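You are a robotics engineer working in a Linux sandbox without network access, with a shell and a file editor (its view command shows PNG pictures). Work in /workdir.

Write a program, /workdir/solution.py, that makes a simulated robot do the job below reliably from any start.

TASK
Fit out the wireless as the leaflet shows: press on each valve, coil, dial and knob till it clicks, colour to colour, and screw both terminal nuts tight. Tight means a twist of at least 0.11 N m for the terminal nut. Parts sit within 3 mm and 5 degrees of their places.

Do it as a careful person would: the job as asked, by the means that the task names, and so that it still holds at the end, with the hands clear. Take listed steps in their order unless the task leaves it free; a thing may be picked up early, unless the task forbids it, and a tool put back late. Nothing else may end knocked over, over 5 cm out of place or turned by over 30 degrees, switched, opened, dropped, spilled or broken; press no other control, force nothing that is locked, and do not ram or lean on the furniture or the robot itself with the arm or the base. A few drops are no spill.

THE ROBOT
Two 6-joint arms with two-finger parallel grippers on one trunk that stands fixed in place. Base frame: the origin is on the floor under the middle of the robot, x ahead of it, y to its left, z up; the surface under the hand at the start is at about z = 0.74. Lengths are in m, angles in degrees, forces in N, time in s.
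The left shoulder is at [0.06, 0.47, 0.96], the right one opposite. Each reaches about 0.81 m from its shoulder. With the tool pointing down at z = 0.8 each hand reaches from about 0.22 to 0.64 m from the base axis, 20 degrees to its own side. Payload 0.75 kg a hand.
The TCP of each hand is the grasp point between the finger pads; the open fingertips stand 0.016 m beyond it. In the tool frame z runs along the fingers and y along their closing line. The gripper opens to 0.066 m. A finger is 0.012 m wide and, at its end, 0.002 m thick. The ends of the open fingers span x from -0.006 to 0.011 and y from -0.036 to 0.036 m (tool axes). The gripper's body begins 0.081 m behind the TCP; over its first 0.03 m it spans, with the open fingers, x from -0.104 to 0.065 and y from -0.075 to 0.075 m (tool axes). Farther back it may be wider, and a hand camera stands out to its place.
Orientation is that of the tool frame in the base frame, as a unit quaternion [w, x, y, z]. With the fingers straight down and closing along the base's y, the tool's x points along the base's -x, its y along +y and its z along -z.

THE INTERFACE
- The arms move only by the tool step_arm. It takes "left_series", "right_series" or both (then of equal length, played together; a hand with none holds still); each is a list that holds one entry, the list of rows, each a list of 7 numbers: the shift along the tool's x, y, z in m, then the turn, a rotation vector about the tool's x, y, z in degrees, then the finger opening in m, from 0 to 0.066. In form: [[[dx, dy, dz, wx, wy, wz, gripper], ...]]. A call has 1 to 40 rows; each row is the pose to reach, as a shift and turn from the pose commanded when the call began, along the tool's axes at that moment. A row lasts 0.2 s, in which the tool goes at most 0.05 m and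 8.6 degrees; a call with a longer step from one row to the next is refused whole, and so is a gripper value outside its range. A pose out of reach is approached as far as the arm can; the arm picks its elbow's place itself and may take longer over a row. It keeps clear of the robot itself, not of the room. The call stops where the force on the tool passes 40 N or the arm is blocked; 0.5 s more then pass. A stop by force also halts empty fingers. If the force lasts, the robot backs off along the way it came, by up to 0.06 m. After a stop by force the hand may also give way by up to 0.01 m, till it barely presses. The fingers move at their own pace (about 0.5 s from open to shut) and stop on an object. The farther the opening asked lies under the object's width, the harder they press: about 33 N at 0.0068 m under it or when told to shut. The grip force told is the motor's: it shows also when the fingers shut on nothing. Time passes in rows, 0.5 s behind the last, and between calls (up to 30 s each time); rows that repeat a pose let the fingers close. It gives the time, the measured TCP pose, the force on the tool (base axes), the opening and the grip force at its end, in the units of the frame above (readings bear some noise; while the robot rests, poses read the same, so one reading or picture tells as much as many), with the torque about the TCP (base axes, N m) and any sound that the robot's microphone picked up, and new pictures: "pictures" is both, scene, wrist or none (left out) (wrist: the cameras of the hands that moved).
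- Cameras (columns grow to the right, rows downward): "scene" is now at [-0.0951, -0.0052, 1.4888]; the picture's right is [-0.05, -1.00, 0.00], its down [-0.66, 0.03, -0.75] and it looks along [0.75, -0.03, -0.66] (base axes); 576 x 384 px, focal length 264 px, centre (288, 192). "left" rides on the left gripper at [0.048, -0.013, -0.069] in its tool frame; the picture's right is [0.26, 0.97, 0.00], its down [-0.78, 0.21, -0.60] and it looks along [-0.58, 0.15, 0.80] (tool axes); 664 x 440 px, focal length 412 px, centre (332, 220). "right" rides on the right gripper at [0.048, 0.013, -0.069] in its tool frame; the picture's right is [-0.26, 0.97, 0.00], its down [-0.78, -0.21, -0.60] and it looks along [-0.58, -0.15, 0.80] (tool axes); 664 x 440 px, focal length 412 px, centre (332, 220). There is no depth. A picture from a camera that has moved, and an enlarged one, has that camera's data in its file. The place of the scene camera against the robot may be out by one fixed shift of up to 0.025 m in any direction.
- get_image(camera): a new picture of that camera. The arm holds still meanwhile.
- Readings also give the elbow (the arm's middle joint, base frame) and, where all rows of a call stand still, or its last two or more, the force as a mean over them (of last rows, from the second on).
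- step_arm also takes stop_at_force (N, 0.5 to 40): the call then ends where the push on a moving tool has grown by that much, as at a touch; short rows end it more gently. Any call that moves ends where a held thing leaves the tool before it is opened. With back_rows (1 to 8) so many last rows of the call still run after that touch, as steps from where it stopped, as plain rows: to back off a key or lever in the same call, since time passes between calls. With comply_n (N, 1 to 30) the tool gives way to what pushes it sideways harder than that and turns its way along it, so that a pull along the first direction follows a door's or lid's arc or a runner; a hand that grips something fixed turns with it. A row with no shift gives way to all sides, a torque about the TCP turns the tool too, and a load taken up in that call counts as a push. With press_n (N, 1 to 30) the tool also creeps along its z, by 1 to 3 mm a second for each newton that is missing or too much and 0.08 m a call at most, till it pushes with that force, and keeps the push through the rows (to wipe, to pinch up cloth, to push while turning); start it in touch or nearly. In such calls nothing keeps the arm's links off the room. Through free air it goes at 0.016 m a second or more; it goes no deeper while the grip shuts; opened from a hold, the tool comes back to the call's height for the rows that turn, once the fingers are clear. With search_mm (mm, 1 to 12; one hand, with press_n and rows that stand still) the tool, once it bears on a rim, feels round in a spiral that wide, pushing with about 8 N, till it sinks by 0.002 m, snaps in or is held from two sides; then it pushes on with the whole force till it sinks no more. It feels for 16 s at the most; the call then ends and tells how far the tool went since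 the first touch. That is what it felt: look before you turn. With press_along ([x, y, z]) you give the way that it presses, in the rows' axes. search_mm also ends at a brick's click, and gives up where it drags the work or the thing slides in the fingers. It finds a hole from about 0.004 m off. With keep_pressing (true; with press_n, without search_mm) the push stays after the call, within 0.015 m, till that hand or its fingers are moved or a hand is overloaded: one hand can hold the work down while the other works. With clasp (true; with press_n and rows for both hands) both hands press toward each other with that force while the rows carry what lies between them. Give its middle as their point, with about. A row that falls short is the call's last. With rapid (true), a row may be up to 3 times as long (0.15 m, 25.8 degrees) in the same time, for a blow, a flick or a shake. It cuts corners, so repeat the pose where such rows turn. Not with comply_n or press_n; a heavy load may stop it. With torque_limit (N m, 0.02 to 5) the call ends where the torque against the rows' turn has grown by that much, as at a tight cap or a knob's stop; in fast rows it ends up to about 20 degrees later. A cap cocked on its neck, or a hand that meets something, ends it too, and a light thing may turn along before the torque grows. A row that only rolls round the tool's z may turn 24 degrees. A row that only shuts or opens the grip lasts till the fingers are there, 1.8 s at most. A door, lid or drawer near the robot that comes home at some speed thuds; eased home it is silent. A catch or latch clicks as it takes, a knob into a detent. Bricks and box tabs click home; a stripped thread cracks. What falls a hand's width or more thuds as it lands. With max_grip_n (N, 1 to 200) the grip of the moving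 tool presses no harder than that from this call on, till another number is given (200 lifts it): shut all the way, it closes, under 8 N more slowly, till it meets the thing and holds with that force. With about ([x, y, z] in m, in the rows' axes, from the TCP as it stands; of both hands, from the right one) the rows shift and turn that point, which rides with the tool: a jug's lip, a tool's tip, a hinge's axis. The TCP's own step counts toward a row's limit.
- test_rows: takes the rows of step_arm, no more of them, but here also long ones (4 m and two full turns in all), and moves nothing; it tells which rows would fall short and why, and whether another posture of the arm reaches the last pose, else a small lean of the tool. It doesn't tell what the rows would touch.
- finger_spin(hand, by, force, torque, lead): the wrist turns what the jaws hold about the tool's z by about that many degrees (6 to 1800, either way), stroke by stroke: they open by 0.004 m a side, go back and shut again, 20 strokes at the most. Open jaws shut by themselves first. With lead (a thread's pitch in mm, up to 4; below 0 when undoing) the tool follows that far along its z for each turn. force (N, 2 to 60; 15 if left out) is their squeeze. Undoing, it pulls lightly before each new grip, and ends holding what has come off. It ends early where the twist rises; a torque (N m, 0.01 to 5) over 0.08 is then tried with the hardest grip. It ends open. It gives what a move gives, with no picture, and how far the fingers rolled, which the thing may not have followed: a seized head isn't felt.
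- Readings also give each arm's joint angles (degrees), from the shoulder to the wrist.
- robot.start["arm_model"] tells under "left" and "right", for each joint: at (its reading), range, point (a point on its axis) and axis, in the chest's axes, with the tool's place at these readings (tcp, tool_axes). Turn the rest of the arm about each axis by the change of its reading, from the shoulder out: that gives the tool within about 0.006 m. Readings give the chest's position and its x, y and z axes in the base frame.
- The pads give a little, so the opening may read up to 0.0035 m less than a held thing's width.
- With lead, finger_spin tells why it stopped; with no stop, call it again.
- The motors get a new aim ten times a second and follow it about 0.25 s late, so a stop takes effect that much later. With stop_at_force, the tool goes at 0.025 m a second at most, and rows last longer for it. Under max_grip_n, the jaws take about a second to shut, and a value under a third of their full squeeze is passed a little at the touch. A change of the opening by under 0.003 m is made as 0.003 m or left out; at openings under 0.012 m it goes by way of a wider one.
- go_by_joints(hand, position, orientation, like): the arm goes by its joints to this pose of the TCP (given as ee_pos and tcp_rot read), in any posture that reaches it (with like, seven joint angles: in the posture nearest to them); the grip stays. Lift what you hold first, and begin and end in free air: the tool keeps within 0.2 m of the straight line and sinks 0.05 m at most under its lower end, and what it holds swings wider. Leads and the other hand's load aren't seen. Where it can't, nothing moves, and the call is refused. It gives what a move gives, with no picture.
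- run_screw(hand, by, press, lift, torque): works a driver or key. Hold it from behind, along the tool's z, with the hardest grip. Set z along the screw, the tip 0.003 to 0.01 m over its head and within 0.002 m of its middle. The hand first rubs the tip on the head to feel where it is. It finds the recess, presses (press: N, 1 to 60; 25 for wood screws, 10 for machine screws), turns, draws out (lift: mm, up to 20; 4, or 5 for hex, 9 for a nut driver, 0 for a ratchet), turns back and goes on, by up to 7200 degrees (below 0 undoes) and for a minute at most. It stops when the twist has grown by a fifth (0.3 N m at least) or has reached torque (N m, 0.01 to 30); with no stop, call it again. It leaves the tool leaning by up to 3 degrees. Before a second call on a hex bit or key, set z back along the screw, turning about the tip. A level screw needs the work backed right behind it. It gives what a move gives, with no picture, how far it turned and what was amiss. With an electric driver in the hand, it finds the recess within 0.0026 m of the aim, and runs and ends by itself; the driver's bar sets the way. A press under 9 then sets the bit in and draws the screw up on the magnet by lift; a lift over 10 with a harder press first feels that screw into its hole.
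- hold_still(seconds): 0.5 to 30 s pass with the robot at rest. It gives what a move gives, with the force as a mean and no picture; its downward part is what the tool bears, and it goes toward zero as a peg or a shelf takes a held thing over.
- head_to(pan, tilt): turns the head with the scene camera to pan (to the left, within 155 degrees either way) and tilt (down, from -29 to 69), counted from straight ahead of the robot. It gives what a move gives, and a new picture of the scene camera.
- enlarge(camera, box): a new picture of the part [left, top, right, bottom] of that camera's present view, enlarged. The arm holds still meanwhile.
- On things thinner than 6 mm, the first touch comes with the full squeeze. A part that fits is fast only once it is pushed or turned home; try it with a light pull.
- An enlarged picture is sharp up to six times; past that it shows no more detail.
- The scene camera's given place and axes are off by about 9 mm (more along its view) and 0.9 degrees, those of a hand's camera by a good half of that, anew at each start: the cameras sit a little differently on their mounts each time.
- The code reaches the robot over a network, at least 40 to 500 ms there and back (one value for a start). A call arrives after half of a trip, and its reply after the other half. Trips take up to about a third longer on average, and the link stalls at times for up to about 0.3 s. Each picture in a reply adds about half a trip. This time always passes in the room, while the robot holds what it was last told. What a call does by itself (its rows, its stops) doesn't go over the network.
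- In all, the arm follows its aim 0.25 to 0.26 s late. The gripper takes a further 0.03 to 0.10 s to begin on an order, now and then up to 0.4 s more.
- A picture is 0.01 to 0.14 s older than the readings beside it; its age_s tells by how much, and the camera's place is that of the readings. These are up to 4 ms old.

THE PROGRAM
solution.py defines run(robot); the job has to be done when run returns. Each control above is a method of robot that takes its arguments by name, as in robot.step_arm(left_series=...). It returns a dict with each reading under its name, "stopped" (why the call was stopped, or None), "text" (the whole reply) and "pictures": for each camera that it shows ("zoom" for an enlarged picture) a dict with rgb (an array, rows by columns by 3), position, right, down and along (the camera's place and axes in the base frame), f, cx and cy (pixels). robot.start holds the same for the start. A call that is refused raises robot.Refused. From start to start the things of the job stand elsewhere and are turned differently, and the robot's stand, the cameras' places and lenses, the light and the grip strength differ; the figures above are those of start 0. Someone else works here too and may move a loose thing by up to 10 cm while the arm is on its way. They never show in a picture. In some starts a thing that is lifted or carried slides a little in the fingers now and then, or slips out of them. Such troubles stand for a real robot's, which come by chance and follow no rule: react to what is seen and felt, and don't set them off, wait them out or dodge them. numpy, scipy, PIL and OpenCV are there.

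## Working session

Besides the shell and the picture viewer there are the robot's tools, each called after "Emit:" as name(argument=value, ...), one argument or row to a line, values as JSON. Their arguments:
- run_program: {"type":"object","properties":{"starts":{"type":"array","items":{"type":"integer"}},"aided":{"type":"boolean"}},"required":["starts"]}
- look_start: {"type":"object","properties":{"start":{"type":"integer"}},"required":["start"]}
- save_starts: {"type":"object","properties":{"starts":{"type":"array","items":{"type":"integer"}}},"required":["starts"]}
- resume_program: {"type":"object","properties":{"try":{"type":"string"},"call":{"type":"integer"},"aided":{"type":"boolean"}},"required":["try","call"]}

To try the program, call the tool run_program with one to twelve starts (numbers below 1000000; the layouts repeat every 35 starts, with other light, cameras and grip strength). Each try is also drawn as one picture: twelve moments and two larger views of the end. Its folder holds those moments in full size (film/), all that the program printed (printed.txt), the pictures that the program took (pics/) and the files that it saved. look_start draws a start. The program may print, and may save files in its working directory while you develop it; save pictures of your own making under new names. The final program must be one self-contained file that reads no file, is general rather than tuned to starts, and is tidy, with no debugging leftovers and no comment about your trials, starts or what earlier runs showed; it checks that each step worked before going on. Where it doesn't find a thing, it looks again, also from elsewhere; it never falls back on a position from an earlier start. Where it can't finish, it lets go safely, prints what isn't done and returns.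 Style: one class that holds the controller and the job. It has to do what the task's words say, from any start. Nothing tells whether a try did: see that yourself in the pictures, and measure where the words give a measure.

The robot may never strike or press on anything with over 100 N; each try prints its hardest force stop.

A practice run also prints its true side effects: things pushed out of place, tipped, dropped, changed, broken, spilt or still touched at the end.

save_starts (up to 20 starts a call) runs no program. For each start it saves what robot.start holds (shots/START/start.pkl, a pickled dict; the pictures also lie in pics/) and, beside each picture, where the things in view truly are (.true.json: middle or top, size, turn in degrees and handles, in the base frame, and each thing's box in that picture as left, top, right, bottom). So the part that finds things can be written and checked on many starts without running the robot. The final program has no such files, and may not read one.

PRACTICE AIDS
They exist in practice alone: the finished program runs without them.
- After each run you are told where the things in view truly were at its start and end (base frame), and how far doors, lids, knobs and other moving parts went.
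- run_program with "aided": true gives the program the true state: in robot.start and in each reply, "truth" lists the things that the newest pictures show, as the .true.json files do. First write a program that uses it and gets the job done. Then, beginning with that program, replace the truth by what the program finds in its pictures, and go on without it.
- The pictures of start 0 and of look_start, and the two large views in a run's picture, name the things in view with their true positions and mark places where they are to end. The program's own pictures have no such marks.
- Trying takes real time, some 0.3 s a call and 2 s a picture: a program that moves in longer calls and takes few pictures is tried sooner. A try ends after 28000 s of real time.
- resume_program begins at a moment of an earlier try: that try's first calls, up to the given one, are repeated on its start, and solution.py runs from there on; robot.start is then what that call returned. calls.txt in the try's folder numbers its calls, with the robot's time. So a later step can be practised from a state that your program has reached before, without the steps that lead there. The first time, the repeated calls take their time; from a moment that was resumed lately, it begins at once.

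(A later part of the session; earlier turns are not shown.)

```bash
cd /workdir; cat src/c_shapes.py
```

```text
# ---------------------------------------------------------------- what the things look like
# An outline is a table of edge points: place, tangent, the way inward, and the colour that rises inward.

RED, YELLOW, GREEN, BLUE = (1, -0.5, -0.5), (0.5, 0.5, -1), (-0.7, 1, -0.3), (-0.8, -0.2, 1)
ORANGE, PURPLE, BRASS, WOOD, HOLE = (0.8, 0, -0.8), (0.3, -1, 0.7), (0.7, 0.3, -1), (1, -0.4, -0.6), (-1, 0, 0.5)
AXIS = (0, 0)
PANEL = 56.0
COLUMNS = (-35, 23, 81, 139)
SOCKETS = {colour: (x, 62) for colour, x in zip((RED, YELLOW, GREEN, BLUE), COLUMNS)}
PATCHES = {ORANGE: (-148, 62), PURPLE: (-96, 62)}
KNOB_SPINDLES = [(x, 10) for x in COLUMNS]
DIAL_SPINDLES = [(-45, -48), (-128, -48)]
POSTS = [(60, -60), (135, -60)]


def line(a, b, inward, colour, n):
    a, b = np.array(a, float), np.array(b, float)
    points = a + np.outer(np.arange(n) + 0.5, b - a) / n
    return np.c_[points, np.tile([*(b - a) / np.linalg.norm(b - a), *inward, *colour], (n, 1))]


def arc(centre, z, r, colour, n, middle=0.0, half=np.pi):
    a = middle + half * ((2 * np.arange(n) + 1) / n - 1)
    out = np.c_[np.cos(a), np.sin(a), 0 * a]
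    return np.c_[[*centre, z] + r * out, np.cross(UP, out), -out, np.tile(colour, (n, 1))]


def near_arc(centre, z, r, eye, colour, n, half=1.3):
    return arc(centre, z, r, colour, n, azimuth(eye[:2] - centre), half)


def far_arc(centre, z, r, eye, colour, n, half=np.pi / 2):
    return arc(centre, z, r, colour, n, azimuth(centre - eye[:2]), half)


def flanks(centre, r0, z0, r1, z1, eye, colour, n):
    """The two lines along which an upright cone or cylinder is seen against its ground."""
    away, slope = eye - [*centre, z0], (r1 - r0) / (z1 - z0)
    half = np.arccos(np.clip((r0 + slope * away[2]) / (np.hypot(*away[:2]) + 1e-6), -1, 1))
    outs = [turn(2, azimuth(away) + a)[:, 0] for a in (half, -half)]
    return np.vstack([line([*centre, z0] + r0 * e, [*centre, z1] + r1 * e, -e, colour, n) for e in outs])


def unhidden(table, eye, pillars):
    """The edge points that no pillar (x, y, radius, foot, top) hides from the eye."""
    x, y, r, foot, top = np.transpose(pillars)[..., None]
    sight = eye - table[:, :3]
    low, high = np.sort(np.clip((np.array([foot, top]) - table[:, 2]) / (sight[:, 2] + 1e-9), 0, 1), axis=0)
    dx, dy = table[:, 0] - x, table[:, 1] - y
    k = np.clip(-(dx * sight[:, 0] + dy * sight[:, 1]) / ((sight[:, :2] ** 2).sum(1) + 1e-9), low, high)
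    return table[~((np.hypot(dx + k * sight[:, 0], dy + k * sight[:, 1]) < r) & (high > low)).any(0)]


def wireless_outline(eye, pillars=()):
    edges, pillars = [], list(pillars)
    for colour, at in SOCKETS.items():
        edges += [arc(at, PANEL, 24.63, colour, 36), arc(at, PANEL + 11, 15.33, DARK, 28),
                  far_arc(at, PANEL + 11, 18, eye, LIGHT, 12)]
        pillars.append((*at, 17.4, PANEL, PANEL + 10.4))
    for at in KNOB_SPINDLES + DIAL_SPINDLES:
        edges += [flanks(at, 2.8, PANEL + 1, 2.8, PANEL + 9, eye, BRASS, 4), far_arc(at, PANEL + 13, 1.7, eye, BRASS, 3, 1.0)]
        pillars.append((*at, 2.4, PANEL, PANEL + 10))
    for at in POSTS:
        edges += [far_arc(at, PANEL + 3.85, 8.66, eye, BRASS, 12), far_arc(at, PANEL + 17.1, 2, eye, BRASS, 3, 1.0),
                  flanks(at, 2.9, PANEL + 10, 2.9, PANEL + 15, eye, BRASS, 3)]
        pillars.append((*at, 2.6, PANEL, PANEL + 15))
    for s in (1, -1):
        for colour, (x, y) in PATCHES.items():
            edges += [line([x + s * 13.7, y - 24, PANEL], [x + s * 13.7, y + 24, PANEL], [-s, 0, 0], colour, 10),
                      line([x - 13.5, y + s * 24.2, PANEL], [x + 13.5, y + s * 24.2, PANEL], [0, -s, 0], colour, 7)]
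            pillars.append((x, y + s * 9.5, 2.5, PANEL, PANEL + 12))
        zx, zy = PANEL - 3.8 * (s * eye[:2] > (168, 93))
        edges += [line([s * 167.7, -92, zx], [s * 167.7, 92, zx], [s, 0, 0], WOOD, 24),
                  line([-167, s * 92.6, zy], [167, s * 92.6, zy], [0, s, 0], WOOD, 40)]
        if s * eye[0] > 180:
            edges.append(line([s * 178.2, -98, 2.8], [s * 178.2, 98, 2.8], [s, 0, 0], LIGHT, 20))
        if s * eye[1] > 105:
            edges.append(line([-173, s * 103.6, 2.8], [173, s * 103.6, 2.8], [0, s, 0], LIGHT, 30))
    return unhidden(np.vstack(edges), eye, pillars)


def knob_outline(eye):
    return np.vstack([arc(AXIS, 19.2, 7.87, BRASS, 40), near_arc(AXIS, 0.4, 12.55, eye, ANY, 14),
                      far_arc(AXIS, 18.6, 12.25, eye, ANY, 20, 1.4), flanks(AXIS, 12.8, 1.5, 12.8, 17.5, eye, ANY, 4)])


def nut_outline(eye):
    collar = np.vstack([near_arc(AXIS, 0.3, 8.7, eye, ANY, 22), flanks(AXIS, 8.6, 0.8, 8.6, 4.5, eye, ANY, 3)])
    return np.vstack([arc(AXIS, 15.9, 3.12, DARK, 24), near_arc(AXIS, 7, 12.85, eye, ANY, 14),
                      near_arc(AXIS, 15.9, 12.2, eye, ANY, 14), far_arc(AXIS, 15.4, 12.4, eye, ANY, 20, 1.4),
                      flanks(AXIS, 12.85, 8, 12.85, 14.5, eye, ANY, 4), unhidden(collar, eye, [(0, 0, 12.3, 7.3, 16)])])


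def dial_outline(eye):
    edges = [arc(AXIS, 24.1, 10.36, BRASS, 40), near_arc(AXIS, 0.8, 28.2, eye, ANY, 30, np.pi / 2),
             far_arc(AXIS, 1.6, 28.2, eye, ANY, 24), far_arc(AXIS, 23.4, 16.2, eye, ANY, 14, 1.0)]
    return unhidden(np.vstack(edges), eye, [(0, 0, 15, 3, 22)])


def valve_outline(colour, eye):
    edges = [flanks(AXIS, 14.85, 3, 14.85, 28, eye, colour, 14), flanks(AXIS, 7.5, 47, 7.5, 64, eye, DARK, 8),
             flanks(AXIS, 14.45, 38, 19.05, 56, eye, ANY, 8)]
    if eye[2] > 8:
        edges.append(near_arc(AXIS, 1.7, 14.75, eye, colour, 20))
    if eye[2] > 38:
        edges += [far_arc(AXIS, 29.9, 14.8, eye, colour, 16, 1.3), near_arc(AXIS, 29.9, 14.8, eye, ANY, 14, 1.2)]
    return unhidden(np.vstack(edges), eye, [(0, 0, 6.8, 44, 70), (0, 0, 2.5, 30, 44)])


def coil_outline(colour, radius, eye):
    """A wound disc across x, upright on a dark block."""
    swing, middle = turn(1, np.pi / 2), np.array([0, 0, 16.6 + radius])
    seen = (eye - middle) @ swing
    if abs(seen[2]) > 12:
        near, r = np.sign(seen[2]), radius - 0.35
        disc = [far_arc(AXIS, near * 8.5, r, seen, colour, 24, 1.4), near_arc(AXIS, -near * 8.5, r, seen, colour, 24, 1.4),
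                arc(AXIS, near * 9.95, 9.65, -np.array(colour), 16)]
    else:
        disc = [near_arc(AXIS, s * 10, radius - 2, seen, colour, 16, 1.0) for s in (1, -1)]
        for s, rim in zip((1, -1), disc):
            rim[:, 6:9] = 0, 0, -s
    disc = moved(np.vstack(disc + [flanks(AXIS, radius, -7, radius, 7, seen, colour, 6)]), middle, swing)
    corners = np.array([[1, 1, 1], [-1, 1, 1], [-1, -1, 1], [1, -1, 1]]) * [9.7, 17.9, 0.4]
    sides = list(zip(corners, np.roll(corners, -1, 0)))
    front = [(eye - a) @ np.cross(b - a, UP) > 0 for a, b in sides]
    block = [line(a, b, UP, ANY, 8) for (a, b), shown in zip(sides, front) if shown]
    block += [line(a + UP, a + 12 * UP, -a * [1, 1, 0], ANY, 6) for k, a in enumerate(corners) if front[k] != front[k - 1]]
    return np.vstack([disc[disc[:, 2] > 19], *block])


def drum(r, foot, top, eye, colour, n):
    """The bounds of an upright cylinder, seen from any side."""
    ends = [(far_arc if faces else near_arc)(AXIS, z, r, eye, colour, n, 1.4) for z, faces in ((foot, eye[2] < foot), (top, eye[2] > top))]
    table = np.vstack(ends + [flanks(AXIS, r, foot, r, top, eye, colour, int((top - foot) / 3))])
    table[:, 6:9] = ([0, 0, (foot + top) / 2] - table[:, :3]) / r
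    return table


def turned_outline(drums, cap, eye):
    """A part of drums (radius, foot, top) with a hole below and a cap (radius, colour) on top, seen from any side."""
    top = drums[-1][2]
    edges = [drum(*sizes, eye, ANY, int(10 + sizes[0] / 2)) for sizes in drums]
    if eye[2] < -0.2 * np.linalg.norm(eye):
        edges.append(arc(AXIS, 0, 3.1, HOLE, 18))
    if eye[2] > 0.2 * np.linalg.norm(eye):
        edges.append(arc(AXIS, top, *cap, 18))
    return unhidden(np.vstack(edges), eye, [(0, 0, r - 0.8, foot + 0.4, top - 0.4) for r, foot, top in drums])


def lying_valve_outline(colour, eye):
    glass = [flanks(AXIS, 13.9, 38, 18.7, 56, eye, ANY, 9), flanks(AXIS, 19.1, 60, 17.4, 72, eye, ANY, 5)]
    return np.vstack([drum(14.55, 0.3, 29, eye, colour, 16), *glass])


def lying_coil_outline(colour, radius, eye):
    """A wound disc across y, beside a dark block."""
    middle, swing = np.array([0, 0, 16.6 + radius]), turn(0, np.pi / 2)
    disc = np.vstack([drum(radius - 0.2, -9, 9, (eye - middle) @ swing, colour, 22), arc(AXIS, 10, 9.65, -np.array(colour), 16)])
    corners = lattice([-17.9, 17.9], [-9.7, 9.7], [0.3, 16.6])
    block = []
    for a, b in combinations(corners, 2):
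        faces = [(eye - a)[k] * (a - corners.mean(0))[k] > 0 for k in range(3) if a[k] == b[k]]
        if len(faces) == 2 and faces[0] != faces[1] and a[2] + b[2] < 30:
            block.append(line(a, b, (corners.mean(0) - a) / 10, ANY, 10))
    return np.vstack([moved(disc, middle, swing), *block])


def moved(table, t, R):
    """An outline that is turned and shifted."""
    return np.c_[t + table[:, :3] @ R.T, table[:, 3:6] @ R.T, table[:, 6:9] @ R.T, table[:, 9:]]


def finger_outline(opening, eye):
    finger = np.vstack([line([8.2, 0.1, 16.1], [-0.2, -0.2, 15.6], [0, 1, 0], DARK, 8),
                        line([-2.2, 0.0, 13.6], [-18.1, 4.3, -29.4], [0, 1, 0], DARK, 16),
                        line([8.65, 2.0, 14.2], [15.25, 16.5, -18.8], [-1, 0, 0], DARK, 16)])
    finger[:, 1] += opening * 500
    return np.vstack([finger, finger * [1, -1, 1, 1, -1, 1, 1, -1, 1, 1, 1, 1]])


def finger_hulls(opening):
    wedge = [[-2.5, -0.8, 16.5], [9.5, -0.8, 17], [9.5, 2.5, 17], [-29, 6, -55], [16.5, 18, -20], [-29, 42, -55]]
    root = [[16.5, 18, -20], [17.5, 30, -27], [17.5, 50, -35], [10, 50, -50], [-29, 6, -55], [-29, 50, -55]]
    return [(np.array(corners) + [0, opening * 500, 0]) * [1, s, 1] / 1000 for corners in (wedge, root) for s in (1, -1)]


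# A kind of part: its outline; its body as pillars (y, radius, top); a ring on it (radius, height) and that ring's
# tint against the table (lighter, redder, bluer); its height and width at the grip; and how high over the panel it
# stands when it meets its place and when it is home. Coils are flat; valves are tall, and sink into their places.
Kind = namedtuple("Kind", "name outline pillars ring tint grip width meets home flat tall fall", defaults=[False, False, None])
Fall = namedtuple("Fall", "pinch axis swings tip rise")
Part = namedtuple("Part", "kind t R")
Place = namedtuple("Place", "kind at")

NUT = Kind("terminal nut", nut_outline, ((0, 13, 16),), (12.5, 11), (-0.68, 0.21, -0.72), 0.0125, 0.025, 0.017, 0.004)
KNOB = Kind("knob", knob_outline, ((0, 13, 19),), (10.3, 19), (0.48, -0.14, 0.23), 0.013, 0.025, 0.0135, 0.0005)
DIAL = Kind("dial", dial_outline, ((0, 17, 24), (0, 28.5, 5)), (16.5, 14), (-1.25, 0.33, -0.26), 0.017, 0.032, 0.0135, 0.0005)
COILS = {colour: Kind(name + " coil", partial(coil_outline, colour, r), tuple((y, 11, 16 + 2 * r) for y in np.linspace(10 - r, r - 10, 4)),
                      (6, 16 + 1.63 * r), tint, 0.02 + r / 1000, 0.019, 0.012, 0.0, True)
         for name, colour, r, tint in (("purple", PURPLE, 22, (-0.35, 0.17, 0.79)), ("orange", ORANGE, 29, (-0.38, 0.38, -0.58)))}
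VALVES = {colour: Kind(name + " valve", partial(valve_outline, colour), ((0, 19.5, 88),), (15, 14), tint, 0.06, 0.036, 0.011, 0.0, tall=True)
          for name, colour, tint in (("red", RED, (-0.85, 0.89, -0.36)), ("yellow", YELLOW, (-0.42, 0.05, -0.98)),
                                     ("green", GREEN, (-0.78, -0.62, 0.04)), ("blue", BLUE, (-0.6, -0.46, 1.0)))}
LEAFLET = ([Place(NUT, at) for at in POSTS],
           [Place(KNOB, at) for at in KNOB_SPINDLES],
           [Place(DIAL, at) for at in DIAL_SPINDLES],
           [Place(kind, PATCHES[colour]) for colour, kind in COILS.items()],
           [Place(kind, SOCKETS[colour]) for colour, kind in VALVES.items()])
PLACES = [place for step in LEAFLET for place in step]
UPRIGHT = {place.kind.name: place.kind for place in PLACES}


def fallen(kind, outline, drums, tilt, after, middle, grip, width, swing):
    """The kind that a part becomes as it rests on its drums at a tilt, from which it is to be turned to the tilt after.

    Its frame is on the ground under the height middle of its axis, with y towards its top. It is gripped at the height grip,
    and the hand may swing round it by so many degrees.
    """
    def level(z, tilt):
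        return max((z - end) * np.cos(tilt) + r * np.sin(tilt) for r, *ends in drums for end in ends)

    tilt, after = np.radians([tilt, after])
    R = turn(0, -tilt)
    t = level(middle, tilt) * UP - middle * R[:, 2]
    ends = [(t + z * R[:, 2], r) for r, *ends in drums for z in ends]
    top = max(centre[2] + r * np.sin(tilt) for centre, r in ends)
    pillars = tuple((centre[1], max(r, width / 2 * kind.flat), top) for centre, r in ends)
    pinch = (t + grip * R[:, 2]) / 1000
    swings = tuple(np.radians(np.arange(-swing, swing + 1, 12)))
    fall = Fall(tuple(pinch), tuple(UP if kind.flat else R[:, 2]), swings, tilt - after, level(grip, after) / 1000)
    return kind._replace(outline=lambda eye: moved(outline((eye - t) @ R), t, R), pillars=pillars, ring=(width / 4, level(middle, tilt) + 3),
                         tint=(kind.tint[0] / 2, kind.tint[1], kind.tint[2] + 0.12), grip=pinch[2], width=width / 1000, flat=tilt < 3, tall=False, fall=fall)


def turned_falls(kind, drums, cap, width, *rests):
    """The fallen kinds of a turned part, for rests of tilt, tilt after, grip height and swing."""
    outline, middle = partial(turned_outline, drums, cap), np.mean(drums[-1][1:])
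    return [fallen(kind, outline, drums, tilt, after, middle, grip, width, swing) for tilt, after, grip, swing in rests]


FALLS = {NUT: turned_falls(NUT, [(8.7, 0, 4.5), (12.7, 7, 16)], (3.1, HOLE), 25, (180, 100, 9, 180), (90, 18, 11.5, 12), (59, 10, 11.5, 12)),
         KNOB: turned_falls(KNOB, [(12.5, 0, 19)], (7.9, BRASS), 25, (180, 100, 7, 180), (87, 15, 9.5, 12)),
         DIAL: turned_falls(DIAL, [(28.2, 0, 2), (16.4, 4, 24)], (10.4, BRASS), 56, (180, 122, 1, 180), (118, 35, 1, 12))}
FALLS |= {COILS[colour]: [fallen(COILS[colour], partial(lying_coil_outline, colour, r), [(10, 8, 16.6 + r)], 90, 0, 16.6 + r, 16.6 + r, 2 * r, 24)]
          for colour, r in ((PURPLE, 22), (ORANGE, 29))}
FALLS |= {kind: [fallen(kind, partial(lying_valve_outline, colour), [(14.85, 0, 30), (18.3, 58, 70)], 87, 0, 15, 60, 36, 24)]
          for colour, kind in VALVES.items()}


def body_of(kind):
    """Points round a part, in its own frame."""
    ring = np.array([turn(2, a)[:, 0] for a in np.arange(8) * np.pi / 4]) * 1.08
    return np.vstack([[0, y, z] + r * ring for y, r, top in kind.pillars for z in (0, top)]) / 1000


def hull_of(part):
    """Points round a part, in the base frame."""
    return part.t + body_of(part.kind) @ part.R.T


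def likeness(view, kind, feet, table):
    """How well the colours fit a part of that kind that stands at each of these points."""
    (r, z), towards = kind.ring, azimuth((view.t - feet).T)[:, None] + [-0.9, -0.45, 0, 0.45, 0.9]
    ring = feet[:, None] + np.stack([r * np.cos(towards), r * np.sin(towards), z + 0 * towards], 2) / 1000
    pixels = project(view, ring)
    tint = np.log((sample(view, pixels) + 12) / (table + 12)) @ np.transpose([LIGHT, (1, -1, 0), (-0.5, -0.5, 1)])
    match = np.exp(-0.5 * (((tint - kind.tint) / [0.5 if kind.fall else 0.33, 0.17, 0.25]) ** 2).sum(2))
    return (np.nan_to_num(match) * inside(view, pixels)).mean(1)


def settle(view, part, mm, degrees):
    """Fit a standing part from a guess that is so far out; gives how well it fits and the part, or None if it is out of view."""
    kind, t, R = part
    whole = len(kind.outline((view.t - t) @ R * 1000))
    doubt = spread([mm, mm, 2], [0.4, 0.4, min(degrees, 15) if kind.flat else 0.01])
    turns = np.radians(np.arange(-degrees, degrees + 1, 15 if degrees > 15 else 5)) if kind.flat else [0]
    reach = min(96, 2.5 * mm / 1000 * view.f / np.linalg.norm(t - view.t))
    fit = align([(view, kind.outline)], t, R, doubt, vote(view, kind.outline, t, R, doubt, reach, np.outer(turns, ROLL))[1], (5, 4, 3, 3))
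    if fit.count > 0.55 * whole:
        return fit.agree, Part(kind, fit.t, turn(2, azimuth(fit.R[:, 0])))


def spot(view, kinds, feet, least=0.63):
    """The parts of these kinds that seem to rest at any of these points, each with its score."""
    table, found = np.nanmedian(sample(view, project(view, feet[feet[:, 2] == feet[:, 2].min()][::40])), axis=0), []
    for kind in kinds:
        match = np.concatenate([likeness(view, kind, chunk, table) for chunk in np.array_split(feet, 4)])
        headings = np.arange(6) * np.pi / 3 if kind.fall and kind.flat else [-np.pi / 2]
        for _ in range(25):
            t = feet[match.argmax()]
            if match.max() < 0.35:
                break
            match[np.linalg.norm(feet - t, axis=1) < 0.02] = 0
            for heading in headings:
                agree, part = settle(view, Part(kind, t, turn(2, heading)), 8, 30 if kind.fall else 90) or (0, None)
                if agree > least and (alike := likeness(view, kind, part.t[None], table)[0]) > 0.2:
                    found.append((agree + 0.15 * alike, part))
    return found


def best_spotted(views, kinds, near):
    """The part of any of these kinds that is best borne out by views, each with its ground, and lies least far from a point; or None."""
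    guesses = [guess for view, feet in views if len(feet) > 50 for guess in spot(view, kinds, feet, 0.56)]
    scored = [(0.48, None)]
    for _, guess in sorted(guesses, key=lambda guess: -guess[0]):
        if len(scored) < 30 and not any(part.kind is guess.kind and np.linalg.norm(guess.t - part.t) < 0.008
                                        and guess.R[:, 0] @ part.R[:, 0] > 0.99 for _, part in scored[1:]):
            seen = sorted(agree for agree, _ in filter(None, (settle(view, guess, 4, 5) for view, _ in views)))[-4:]
            scored.append(((sum(seen) + 0.4) / (len(seen) + 1) - 0.3 * np.linalg.norm((guess.t - near)[:2]), guess))
    best_spotted.scored = scored
    return max(scored, key=lambda pair: pair[0])[1]
```

```bash
cd /workdir; cat src/d_motion.py
```

```text
# ---------------------------------------------------------------- the controller and the job

OFFSET, PLAY, CAMERA = ({hand: slice(k + 18 * i, k + 6 + 18 * i) for i, hand in enumerate(SIDE)} for k in (0, 6, 12))
WIRELESS, IN_HAND, HEAD, STATES = slice(36, 39), slice(39, 45), slice(45, 51), 51
PLAY_SIZE = np.radians([0.15, 0.15, 0.2, 0.4, 0.6, 0.3])
BACKLASH = np.radians([0.7, -0.7, 1.4, -1.4, 2.1, -2.1])
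PINCH = np.array([0.002, 0.0, 0.008])
FOOTPRINT = np.array([0.18, 0.105])
SEARCH = lattice(range(-8, 9), range(-8, 9), range(-22, 23))
PUSHES = (0.0005, 0.003, 0.008)
STROKE, TIGHT = np.radians(270), 0.3
LEANS = np.radians(np.arange(0, 79, 3))
LIFT = 0.0025 * UP
FRONT, SIDES = [(0.35, 0.0), (0.35, 0.14), (0.35, -0.14)], [(x, y * side) for x, y in ((0.37, 0.26), (0.47, 0.28), (0.47, 0.39)) for side in (1, -1)]
Grasp = namedtuple("Grasp", "cost hand part lean heading goal turned")


def best_apart(options, margin):
    """Of options (cost, bearing, pose), the cheapest poses whose bearings lie apart, and within a margin of the least cost."""
    chosen = []
    for cost, bearing, pose in sorted(options, key=lambda option: option[0]):
        if cost < np.inf and all(abs(bearing - other) > 0.5 and cost < least + margin for least, other, _ in chosen):
            chosen.append((cost, bearing, pose))
    return [pose for _, _, pose in chosen]


class Fitter:
    def __init__(self, robot):
        self.robot = robot
        self.reply = robot.start
        self.aim = {hand: self.joints(hand) + self.lead(hand) for hand in SIDE}
        self.astray = {hand: np.zeros(6) for hand in SIDE}
        self.opening = {hand: WIDEST for hand in SIDE}
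        self.last_seen = dict(self.aim)
        self.mount = dict(MOUNT)
        arm = np.r_[np.radians([1.2, 1.0, 1.2, 2.5, 2.5, 2.5]), PLAY_SIZE, [0.0007] * 3, np.radians([0.3] * 3)]
        self.state = np.zeros(STATES)
        self.state[WIRELESS] = 0.56, 0.0, -np.pi / 2
        self.doubt = np.diag(np.r_[arm, arm, np.zeros(15)] ** 2)
        self.doubt[HEAD, HEAD] = spread(14, 0.7)
        self.head = None
        self.holder = self.held = self.origin = self.last_grip = None
        self.loose, self.fitted, self.tight, self.calibrated = [], [], [], []
        self.wary = {hand: 0 * LEANS for hand in SIDE}
        self.clicks = 0
        self.ready = False

    # ------------------------------------------------------------ moving

    def call(self, name, **args):
        reply = getattr(self.robot, name)(**args)
        if "left_ee_pos" in reply:
            self.reply = reply
        heard = str(reply.get("heard"))
        self.clicks += ("snap" in heard or "click" in heard) - ("pop" in heard)
        return reply

    def joints(self, hand):
        """The motors' angles, sharpened by the finer reading of the tool's place."""
        q = np.radians(self.reply[hand + "_joint angles"])[[0, 1, 3, 4, 5, 6]]
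        q[[0, 3, 5]] *= -SIDE[hand]
        p, _, J = forward(hand, q)
        return q + J[:3].T @ np.linalg.solve(J[:3] @ J[:3].T + 0.005 * np.eye(3), self.reply[hand + "_ee_pos"] - p)

    def lead(self, hand):
        """How far the motors' aims lie from the joints, told by the force readings of a hand that touches nothing."""
        _, R, J = forward(hand, self.joints(hand))
        wrench = np.r_[self.reply[hand + "_ft_force"], self.reply[hand + "_wrist_torque"]]
        return -wrench @ carried(-HAND * R[:, 2]) @ J / STIFFNESS

    def joint_errors(self, hand):
        return self.state[OFFSET[hand]] + self.state[PLAY[hand]]

    def posture(self, hand):
        return self.joints(hand) + self.joint_errors(hand)

    def pose(self, hand):
        return forward(hand, self.posture(hand))[:2]

    def width(self, hand):
        return self.reply[hand + "_gripper_width"]

    def play(self, hand, rows, aim, **options):
        """Play rows of shifts and turns that end at a joint aim."""
        rows = [[*row, self.opening[hand]] for row in np.round(np.array(rows) * [1, 1, 1, *[180 / np.pi] * 3], 5).tolist()]
        reply = self.call("step_arm", **{hand + "_series": [rows]}, **options)
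        q, reply["short"] = self.joints(hand), any("out of reach" in key for key in reply)
        if reply["short"] or reply["stopped"]:
            aim, self.astray[hand] = q + sag(hand, q), np.zeros(6)
        self.aim[hand] = aim if abs(aim[3] - q[3]) < 0.1 else inverse(hand, *forward(hand, aim)[:2], near=q)
        return reply

    def send(self, hand, aims, **options):
        """Go through a list of joint aims, with more rows where a step would be too long."""
        steps = [self.aim[hand]]
        for q in aims:
            (p0, R0, _), (p1, R1, _) = forward(hand, steps[-1]), forward(hand, q)
            n = int(max(np.linalg.norm(p1 - p0) / 0.042, np.linalg.norm(log(R0.T @ R1)) / 0.12)) + 1
            steps += list(np.linspace(steps[-1], q, n + 1)[1:])
        for k in range(1, len(steps), 20):
            (p0, R0, _), *poses = (forward(hand, q - sag(hand, q)) for q in [self.aim[hand], *steps[k:k + 20]])
            reply = self.play(hand, [np.r_[R0.T @ (p - p0), log(R0.T @ R)] for p, R, _ in poses], steps[k:k + 20][-1], **options)
            if reply["short"] or reply["stopped"]:
                break
        return reply

    def hop(self, hand, aim):
        """Go a short way by the joints, which also works with a straight wrist."""
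        (p, R, _), side = forward(hand, aim - sag(hand, aim)), -SIDE[hand]
        like = np.insert(np.degrees(aim) * [side, 1, 1, side, 1, side], 2, 0)
        self.call("go_by_joints", hand=hand, position=p.tolist(), like=like.tolist(),
                  orientation=np.roll(Rotation.from_matrix(R).as_quat(), 1).tolist())
        self.aim[hand] = inverse(hand, *forward(hand, aim)[:2], near=self.joints(hand))

    def move(self, hand, *goals, step=0.03):
        """Go through postures in straight lines; where the arm falls short with a straight wrist, hop past that place."""
        errors = self.joint_errors(hand)
        path = np.array([q - errors for a, b in zip((self.posture(hand), *goals), goals) for q in between(hand, a, b, step)])
        for _ in range(4):
            reply = self.send(hand, leading(hand, self.joints(hand), self.aim[hand], path))
            if reply["stopped"] or not reply["short"]:
                break
            path = path[min(np.linalg.norm((path - self.joints(hand))[:, :3], axis=1).argmin() + 2, len(path) - 1):]
            if abs(self.joints(hand)[4]) < 0.12:
                self.hop(hand, path[0])
        if reply["stopped"] or reply["short"]:
            self.check_grip()
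            raise RuntimeError(f"the {hand} hand does not get where it is to go")
        astray = self.joints(hand) + np.clip(self.lead(hand), *1.3 * friction(hand, path[-1])) - self.aim[hand]
        self.aim[hand], self.astray[hand] = self.aim[hand] + 0.25 * astray, 0.75 * astray

    def nudge(self, hand, tip, target, touch=False):
        """Bring a point of the tool to a target close by.

        The arm takes turns only coarsely, so this looks for the plain shift that drags the joints there through their friction.
        """
        q, (p, R, J), (aim_p, aim_R, aim_J) = self.joints(hand), forward(hand, self.posture(hand)), forward(hand, self.aim[hand])
        winding = np.linalg.solve(aim_J.T @ aim_J + 1e-5 * np.eye(6), aim_J[:3].T)
        (low, high), effect = friction(hand, q), (carried(R @ tip) @ J)[:3]
        shift = way = target - p - R @ tip
        for cell in (0.001, 0.0002, 0.00005):
            shifts = shift + cell * SEARCH
            lead = self.aim[hand] + self.astray[hand] - q + shifts @ winding.T
            miss = (lead - np.clip(lead, low, high)) @ effect.T - way
            shift = shifts[(miss**2 @ [1, 1, 0.3] + (shifts - way) ** 2 @ [0.015, 0.015, 0.002]).argmin()]
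        n = int(np.linalg.norm(shift) / 0.003) + 2
        rows = np.outer(np.arange(1, n + 1) / n, np.r_[shift @ aim_R, 0, 0, 0])
        if not self.play(hand, rows, inverse(hand, aim_p + shift, aim_R, near=self.aim[hand]))["stopped"] and not touch:
            moved = self.joints(hand) - q
            lead = np.select([moved > 0.002, moved < -0.002], [high, low], np.clip(self.lead(hand), low, high))
            self.astray[hand] += 0.6 * (self.joints(hand) + lead - self.aim[hand] - self.astray[hand])

    def roll(self, hand, by, **options):
        n = int(abs(by) / 0.4) + 1
        return self.play(hand, np.outer(np.arange(1, n + 1) / n, ROLL * by), self.aim[hand] + ROLL * by, **options)

    def set_fingers(self, hand, opening, **options):
        self.opening[hand] = float(min(opening, WIDEST))
        return self.play(hand, np.zeros((3, 6)), self.aim[hand], **options)

    def push(self, hand, point, newtons):
        """Bear down that much harder at a point, by winding up each joint with the torque that it takes."""
        p, _, J = forward(hand, self.posture(hand))
        wind = (carried(point - p) @ J)[2] * -newtons / STIFFNESS
        return self.send(hand, [self.aim[hand] + wind * k for k in (1 / 3, 2 / 3, 1, 1)])

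    def feel(self, hand):
        """Bear down lightly and feel round for the way in."""
        down = (-UP @ self.pose(hand)[1]).tolist()
        if not self.play(hand, np.zeros((3, 6)), self.aim[hand], press_n=8, search_mm=3, press_along=down)["stopped"]:
            self.aim[hand], self.astray[hand] = self.joints(hand) + self.lead(hand), np.zeros(6)

    def ease(self, hand, share=1.0):
        """Take that share of the push off the joints."""
        back = self.joints(hand) + friction(hand, self.aim[hand]).mean(0) - self.astray[hand] - self.aim[hand]
        return self.send(hand, [self.aim[hand] + back * share * k for k in (1 / 3, 2 / 3, 1)])

    # ------------------------------------------------------------ keeping clear

    def wireless(self):
        x, y, heading = self.state[WIRELESS]
        return np.array([x, y, TABLE]), turn(2, heading)

    def on_panel(self, place, height=0.0):
        """A part of the place's kind, upright at that height over the place."""
        t, R = self.wireless()
        return Part(place.kind, t + R @ [*place.at, PANEL] / 1000 + height * UP, R)

    def pillars(self, but=None):
        """All that stands on the table and the panel, but for one part or place, as rows of x, y, radius, foot, top."""
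        parts = [part for part in self.loose if part is not but]
        parts += [self.on_panel(place, place.kind.home) for place in self.fitted if place is not but]
        rows = [[*(t + R[:, 1] * y / 1000)[:2], r / 1000, t[2], t[2] + top / 1000] for kind, t, R in parts for y, r, top in kind.pillars]
        for place in PLACES:
            if place not in self.fitted and place is not but:
                t = self.on_panel(place).t
                rows.append([*t[:2], 0.018 if place.kind.tall else 0.01, t[2], t[2] + place.kind.meets])
        return np.array(rows).reshape(-1, 5)

    def clearance(self, points, pillars, slack=0.0):
        """The least gap between the points and anything; slack lets each come nearer to what lies flat under it."""
        t, R = self.wireless()
        z = points[:, 2] - TABLE
        chassis = np.maximum((np.abs((points - t) @ R[:, :2]) - FOOTPRINT).max(1), z + slack - PANEL / 1000)
        trunk = np.maximum(points[:, 0] - 0.21, z - 0.1)
        aside = np.hypot(points[:, :1] - pillars[:, 0], points[:, 1:2] - pillars[:, 1]) - pillars[:, 2]
        return min(gaps.min() for gaps in (z + slack, chassis, trunk, np.maximum(aside, points[:, 2:] - pillars[:, 4])))

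    def room(self, points, pillars):
        """The least gap, seen from above, between the points and the wireless or a pillar."""
        t, R = self.wireless()
        aside = np.hypot(points[:, :1] - pillars[:, 0], points[:, 1:2] - pillars[:, 1]) - pillars[:, 2]
        return min(aside.min(), (np.abs((points - t) @ R[:, :2]) - FOOTPRINT).max(1).min())

    def skin(self, hand):
        """Points round the hand and what it holds, in the tool frame."""
        points = hand_points(hand, self.width(hand))
        if self.holder == hand:
            points = np.vstack([points, hull_of(self.in_hand())])
        return points

    def travel(self, hand, goal):
        """Go to a posture: straight up as far as it takes to clear everything, across, and straight down."""
        ends = [(q, forward(hand, q)[0]) for q in (self.posture(hand), goal)]
        points, pillars = self.skin(hand), self.pillars()
        for height in min(p[2] for _, p in ends) + np.arange(0, 0.25, 0.015):
            stops = [shifted(hand, q, np.r_[p[:2], max(p[2], height)]) for q, p in ends]
            poses = (forward(hand, q) for q in stops[:1] + between(hand, *stops, 0.025))
            if all(self.clearance(p + points @ R.T, pillars) > 0.022 for p, R, _ in poses):
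                break
        way = [q for q, (_, p) in zip(stops, ends) if p[2] < height]
        self.move(hand, *way, goal)

    def park(self, hand):
        home = np.array([0.35, 0.42 * SIDE[hand], 1.0])
        if np.linalg.norm(self.pose(hand)[0] - home) > 0.03:
            self.travel(hand, inverse(hand, home, tool_axes(0, 0.15)))

    def park_both(self):
        for hand in sorted(SIDE, key=lambda hand: -self.pose(hand)[0][2]):
            self.park(hand)
```

```bash
cd /workdir; cat src/e_sight.py
```

```text
    # ------------------------------------------------------------ seeing

    def camera(self, hand):
        """The place and axes of a hand's camera in the tool frame."""
        (t, R), error = self.mount[hand], self.state[CAMERA[hand]]
        return t + error[:3], exp(error[3:]) @ R

    def in_hand(self):
        """The held part in the tool frame."""
        (kind, t, R), error = self.held, self.state[IN_HAND]
        return Part(kind, t + error[:3], exp(error[3:]) @ R)

    def carrying(self):
        """The held part in the base frame."""
        (p, axes), (kind, t, R) = self.pose(self.holder), self.in_hand()
        return Part(kind, p + axes @ t, axes @ R)

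    def forget(self, block, doubt):
        self.doubt[block] = self.doubt[:, block] = 0
        self.doubt[block, block] = doubt

    def jostle(self, by, hand):
        """Allow for the wireless and a hand having been pushed by about that much."""
        self.doubt[WIRELESS, WIRELESS] += np.diag([by, by, 4 * by]) ** 2
        self.doubt[PLAY[hand], PLAY[hand]] += np.eye(6) * by**2

    def age(self, hand):
        """Let the play that was last seen in the joints fade with the way they have gone since."""
        q, k = self.joints(hand), PLAY[hand]
        keep = np.exp(-np.linalg.norm(q - self.last_seen[hand]) / 0.8 - 0.01)
        self.state[k] *= keep
        self.doubt[k] *= keep
        self.doubt[:, k] *= keep
        self.doubt[k, k] += np.diag(PLAY_SIZE**2) * (1 - keep**2)
        self.last_seen[hand] = q

    def eye(self, camera):
        """The place and axes of a camera in the base frame."""
        if camera == "scene":
            return self.head.t + self.state[HEAD][:3], exp(self.state[HEAD][3:]) @ self.head.R
        (p, axes), (t, R) = self.pose(camera), self.camera(camera)
        return p + axes @ t, axes @ R

    def view(self, camera, picture):
        return view_of(picture, *self.eye(camera))

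    def picture(self, camera, at=None, zoom=1.0):
        """A new picture, enlarged round a point by zoom."""
        if camera in SIDE:
            self.age(camera)
        if zoom == 1:
            return self.call("get_image", camera=camera)["pictures"][camera]
        whole = self.view(camera, self.robot.start["pictures"][camera])
        half = np.array(whole.rgb.shape[1::-1]) / (2 * zoom)
        middle = np.clip(project(whole, at), half, (2 * zoom - 1) * half)
        return self.call("enlarge", camera=camera, box=np.r_[middle - half, middle + half].astype(int).tolist())["pictures"]["zoom"]

    def hands_in(self, camera):
        """Clouds of points that stand in a camera's way: its own fingers, and the other hands and forearms."""
        hulls = []
        for hand in SIDE:
            (p, R), points = self.pose(hand), hand_points(hand, self.width(hand))
            hulls += [p + part @ R.T for part in finger_hulls(self.width(hand))]
            if hand != camera:
                joint = lattice(*[[-0.03, 0.03]] * 3)
                hulls += [p + points[points[:, 2] < -0.06] @ R.T, np.vstack([p - HAND * R[:, 2] + joint, self.reply[hand + "_elbow"] + joint])]
        return hulls

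    def seeming(self, camera, t):
        """How errors in the state make a thing at t seem shifted and turned to a camera."""
        H, from_eye = np.zeros((6, STATES)), -carried(t - self.eye(camera)[0])
        if camera == "scene":
            H[:, HEAD] = from_eye
        else:
            p, R, J = forward(camera, self.posture(camera))
            H[:, OFFSET[camera]] = H[:, PLAY[camera]] = -carried(t - p) @ J
            H[:, CAMERA[camera]] = from_eye @ np.kron(np.eye(2), R)
        return H

    def swaying(self, t):
        """How errors in the state shift and turn the held part at t."""
        p, R, J = forward(self.holder, self.posture(self.holder))
        H = np.zeros((6, STATES))
        H[:, OFFSET[self.holder]] = H[:, PLAY[self.holder]] = carried(t - p) @ J
        H[:, IN_HAND] = np.kron(np.eye(2), R)
        return H

    def correct(self, expect, outline, blur, agree, least=16):
        """Fit that many points of an outline and take the result into the state; a surprising fit has to agree better.

        expect() gives the view, the thing's pose, and how errors in the state bear on that pose.
        """
        before = self.state.copy()
        for final in (False, True):
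            view, t, R, H = expect()
            expected = H @ self.doubt @ H.T + blur
            fit, firm = locate(view, outline, t, R, expected * 4, least), np.linalg.inv(expected)
            if fit is None or fit.agree < agree + min(0.15, 10 / fit.count, 0.006 * fit.shift @ firm @ fit.shift):
                self.state = before
                return None
            gain = self.doubt @ H.T @ firm
            self.state += gain @ fit.shift
            if final or np.abs(fit.shift * [1, 1, 1, 0.2, 0.2, 0.2]).max() < 0.006:
                self.doubt -= gain @ (expected - np.linalg.inv(fit.weight / 4 + firm)) @ gain.T
                return fit

    def fitted_hulls(self):
        return [hull_of(self.on_panel(place, place.kind.home)) for place in self.fitted]

    def hidden_by_parts(self):
        """The pillars of the fitted parts in the frame of the wireless."""
        return [(x, y + dy, r + 1, PANEL - 1, PANEL + kind.home * 1000 + top + 1)
                for kind, (x, y) in self.fitted for dy, r, top in kind.pillars]

    def see_wireless(self, camera, picture):
        """Fit the wireless to a picture; failing that, try whether the arm's waist has gone through its backlash."""

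        def expect():
            t, R = self.wireless()
            H, hulls = self.seeming(camera, t), self.hands_in(camera)
            H[[0, 1, 5], WIRELESS] = np.eye(3)
            if self.holder:
                hulls.append(hull_of(self.carrying()))
            return blinded(self.view(camera, picture), hulls), t, R, H

        see = partial(self.correct, expect, partial(wireless_outline, pillars=self.hidden_by_parts()), spread(0.1, 0.03))
        fit = see(0.5)
        for swing in BACKLASH if camera in SIDE and fit is None else ():
            self.state[PLAY[camera].start] += swing
            if fit := see(0.56, 60):
                break
            self.state[PLAY[camera].start] -= swing
        return fit

    def see_held(self, camera, picture):
        def expect():
            (_, t, R), view = self.carrying(), self.view(camera, picture)
            across = self.pose(self.holder)[1][:, 1]
            hulls = [hull for hull in self.hands_in(camera) if ((hull - t) @ across * ((view.t - t) @ across)).max() > 0]
            hulls += [hull for hull in self.fitted_hulls() if (hull.mean(0) - t)[:2] @ (view.t - t)[:2] > 0]
            return blinded(view, [] if own else hulls), t, R, self.seeming(camera, t) + self.swaying(t)

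        def outline(eye):
            table = kind.outline(eye)
            return table[table[:, 2] > sunk * 1000 + 2]

        (kind, foot, _), own = self.carrying(), camera == self.holder
        rims = [self.on_panel(place, kind.meets).t - foot for place in PLACES if place.kind is kind and kind.tall]
        sunk, top = max((rim[2] for rim in rims if np.linalg.norm(rim) < 0.025), default=-1), kind.pillars[0][2]
        lever, ray = carried(-top / 2000 * UP), np.r_[foot - self.eye(camera)[0], 0, 0, 0]
        blur = lever @ spread(0.2, 0.8 if own else 70 / top) @ lever.T + np.outer(ray, ray) * (0.015 if own else 0.5 / top) ** 2
        return self.correct(expect, outline, blur, 0.5 if own else 0.54)

    def see_fingers(self, hand):
        """Find where the camera sits on the hand, from the fingers at two openings."""
        sights, (t, R) = [], MOUNT[hand]
        for opening in (0.03, WIDEST):
            picture = self.set_fingers(hand, opening, pictures="wrist")["pictures"][hand]
            sights.append((view_of(picture, t, R), partial(finger_outline, self.width(hand))))
        pose = np.zeros(3), np.eye(3), spread(4, 0.4)
        depths = np.outer(np.arange(-0.012, 0.013, 0.003), np.r_[R[:, 2], 0, 0, 0])
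        fit = max((align(sights, *pose, vote(*sight, *pose, 70, depths)[1]) for sight in sights), key=lambda fit: fit.agree)
        if fit.agree > 0.55:
            self.mount[hand] = fit.R.T @ (t - fit.t), fit.R.T @ R
        return fit.agree > 0.55

    def viewpoint(self, hand, point, distance, lean, heading):
        """The tool pose at which the hand's camera looks at a point from that distance, leaning more if it must."""
        t, axes = MOUNT[hand]
        for lean in np.arange(lean, 1.2, 0.05):
            R = tool_axes(heading, lean)
            p = point - R @ (t + distance * axes[:, 2])
            if stretch(hand, p, R) < 0.575:
                break
        return p, R

    def find_wireless(self):
        """Search the head's picture for the wireless, which faces the robot more or less; gives that picture."""
        for tilt in (48, 42, 54):
            if self.head is None or tilt != 48:
                self.head = view_of(self.call("head_to", pan=0, tilt=tilt)["pictures"]["scene"])
            t, R = self.wireless()[0], turn(2, -np.pi / 2)
            picture = self.picture("scene", t - [0.04, 0, 0], 2.8)
            if self.doubt[WIRELESS, WIRELESS].any() and self.see_wireless("scene", picture):
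                return picture
            outline, headings = partial(wireless_outline, pillars=self.hidden_by_parts()), np.radians(np.arange(-40, 41, 4))
            found = vote(self.view("scene", picture), outline, t, R, spread([100, 100, 1], [0.1, 0.1, 4]), 96, np.outer(headings, ROLL))[1]
            self.state[WIRELESS] = *(t + found[:3])[:2], azimuth(R[:, 0]) + found[5]
            self.forget(WIRELESS, np.diag([0.04, 0.04, 0.05]) ** 2)
            if self.see_wireless("scene", picture):
                return picture
        raise RuntimeError("the wireless is not to be seen")

    def calibrate(self, hand):
        """Look at the wireless from several postures, to learn the errors of the arm's joints."""
        good = 0
        for lean, distance, swing in ((20, 0.33, 0), (25, 0.26, 30), (50, 0.28, 0), (10, 0.24, -25), (30, 0.36, 15), (15, 0.3, -10)):
            t, R = self.wireless()
            point = t + R @ [-0.04 * SIDE[hand], 0.01, 0.06 + max(0.0, np.radians(lean - 35) * distance)]
            heading = azimuth(point - SHOULDER[hand]) + np.radians(swing) * SIDE[hand]
            self.travel(hand, inverse(hand, *self.viewpoint(hand, point, distance, np.radians(lean), heading)))
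            good += self.see_wireless(hand, self.picture(hand)) is not None
            if good == 4:
                self.calibrated.append(hand)
                return self.park(hand)
        raise RuntimeError(f"the {hand} camera does not see the wireless")
```

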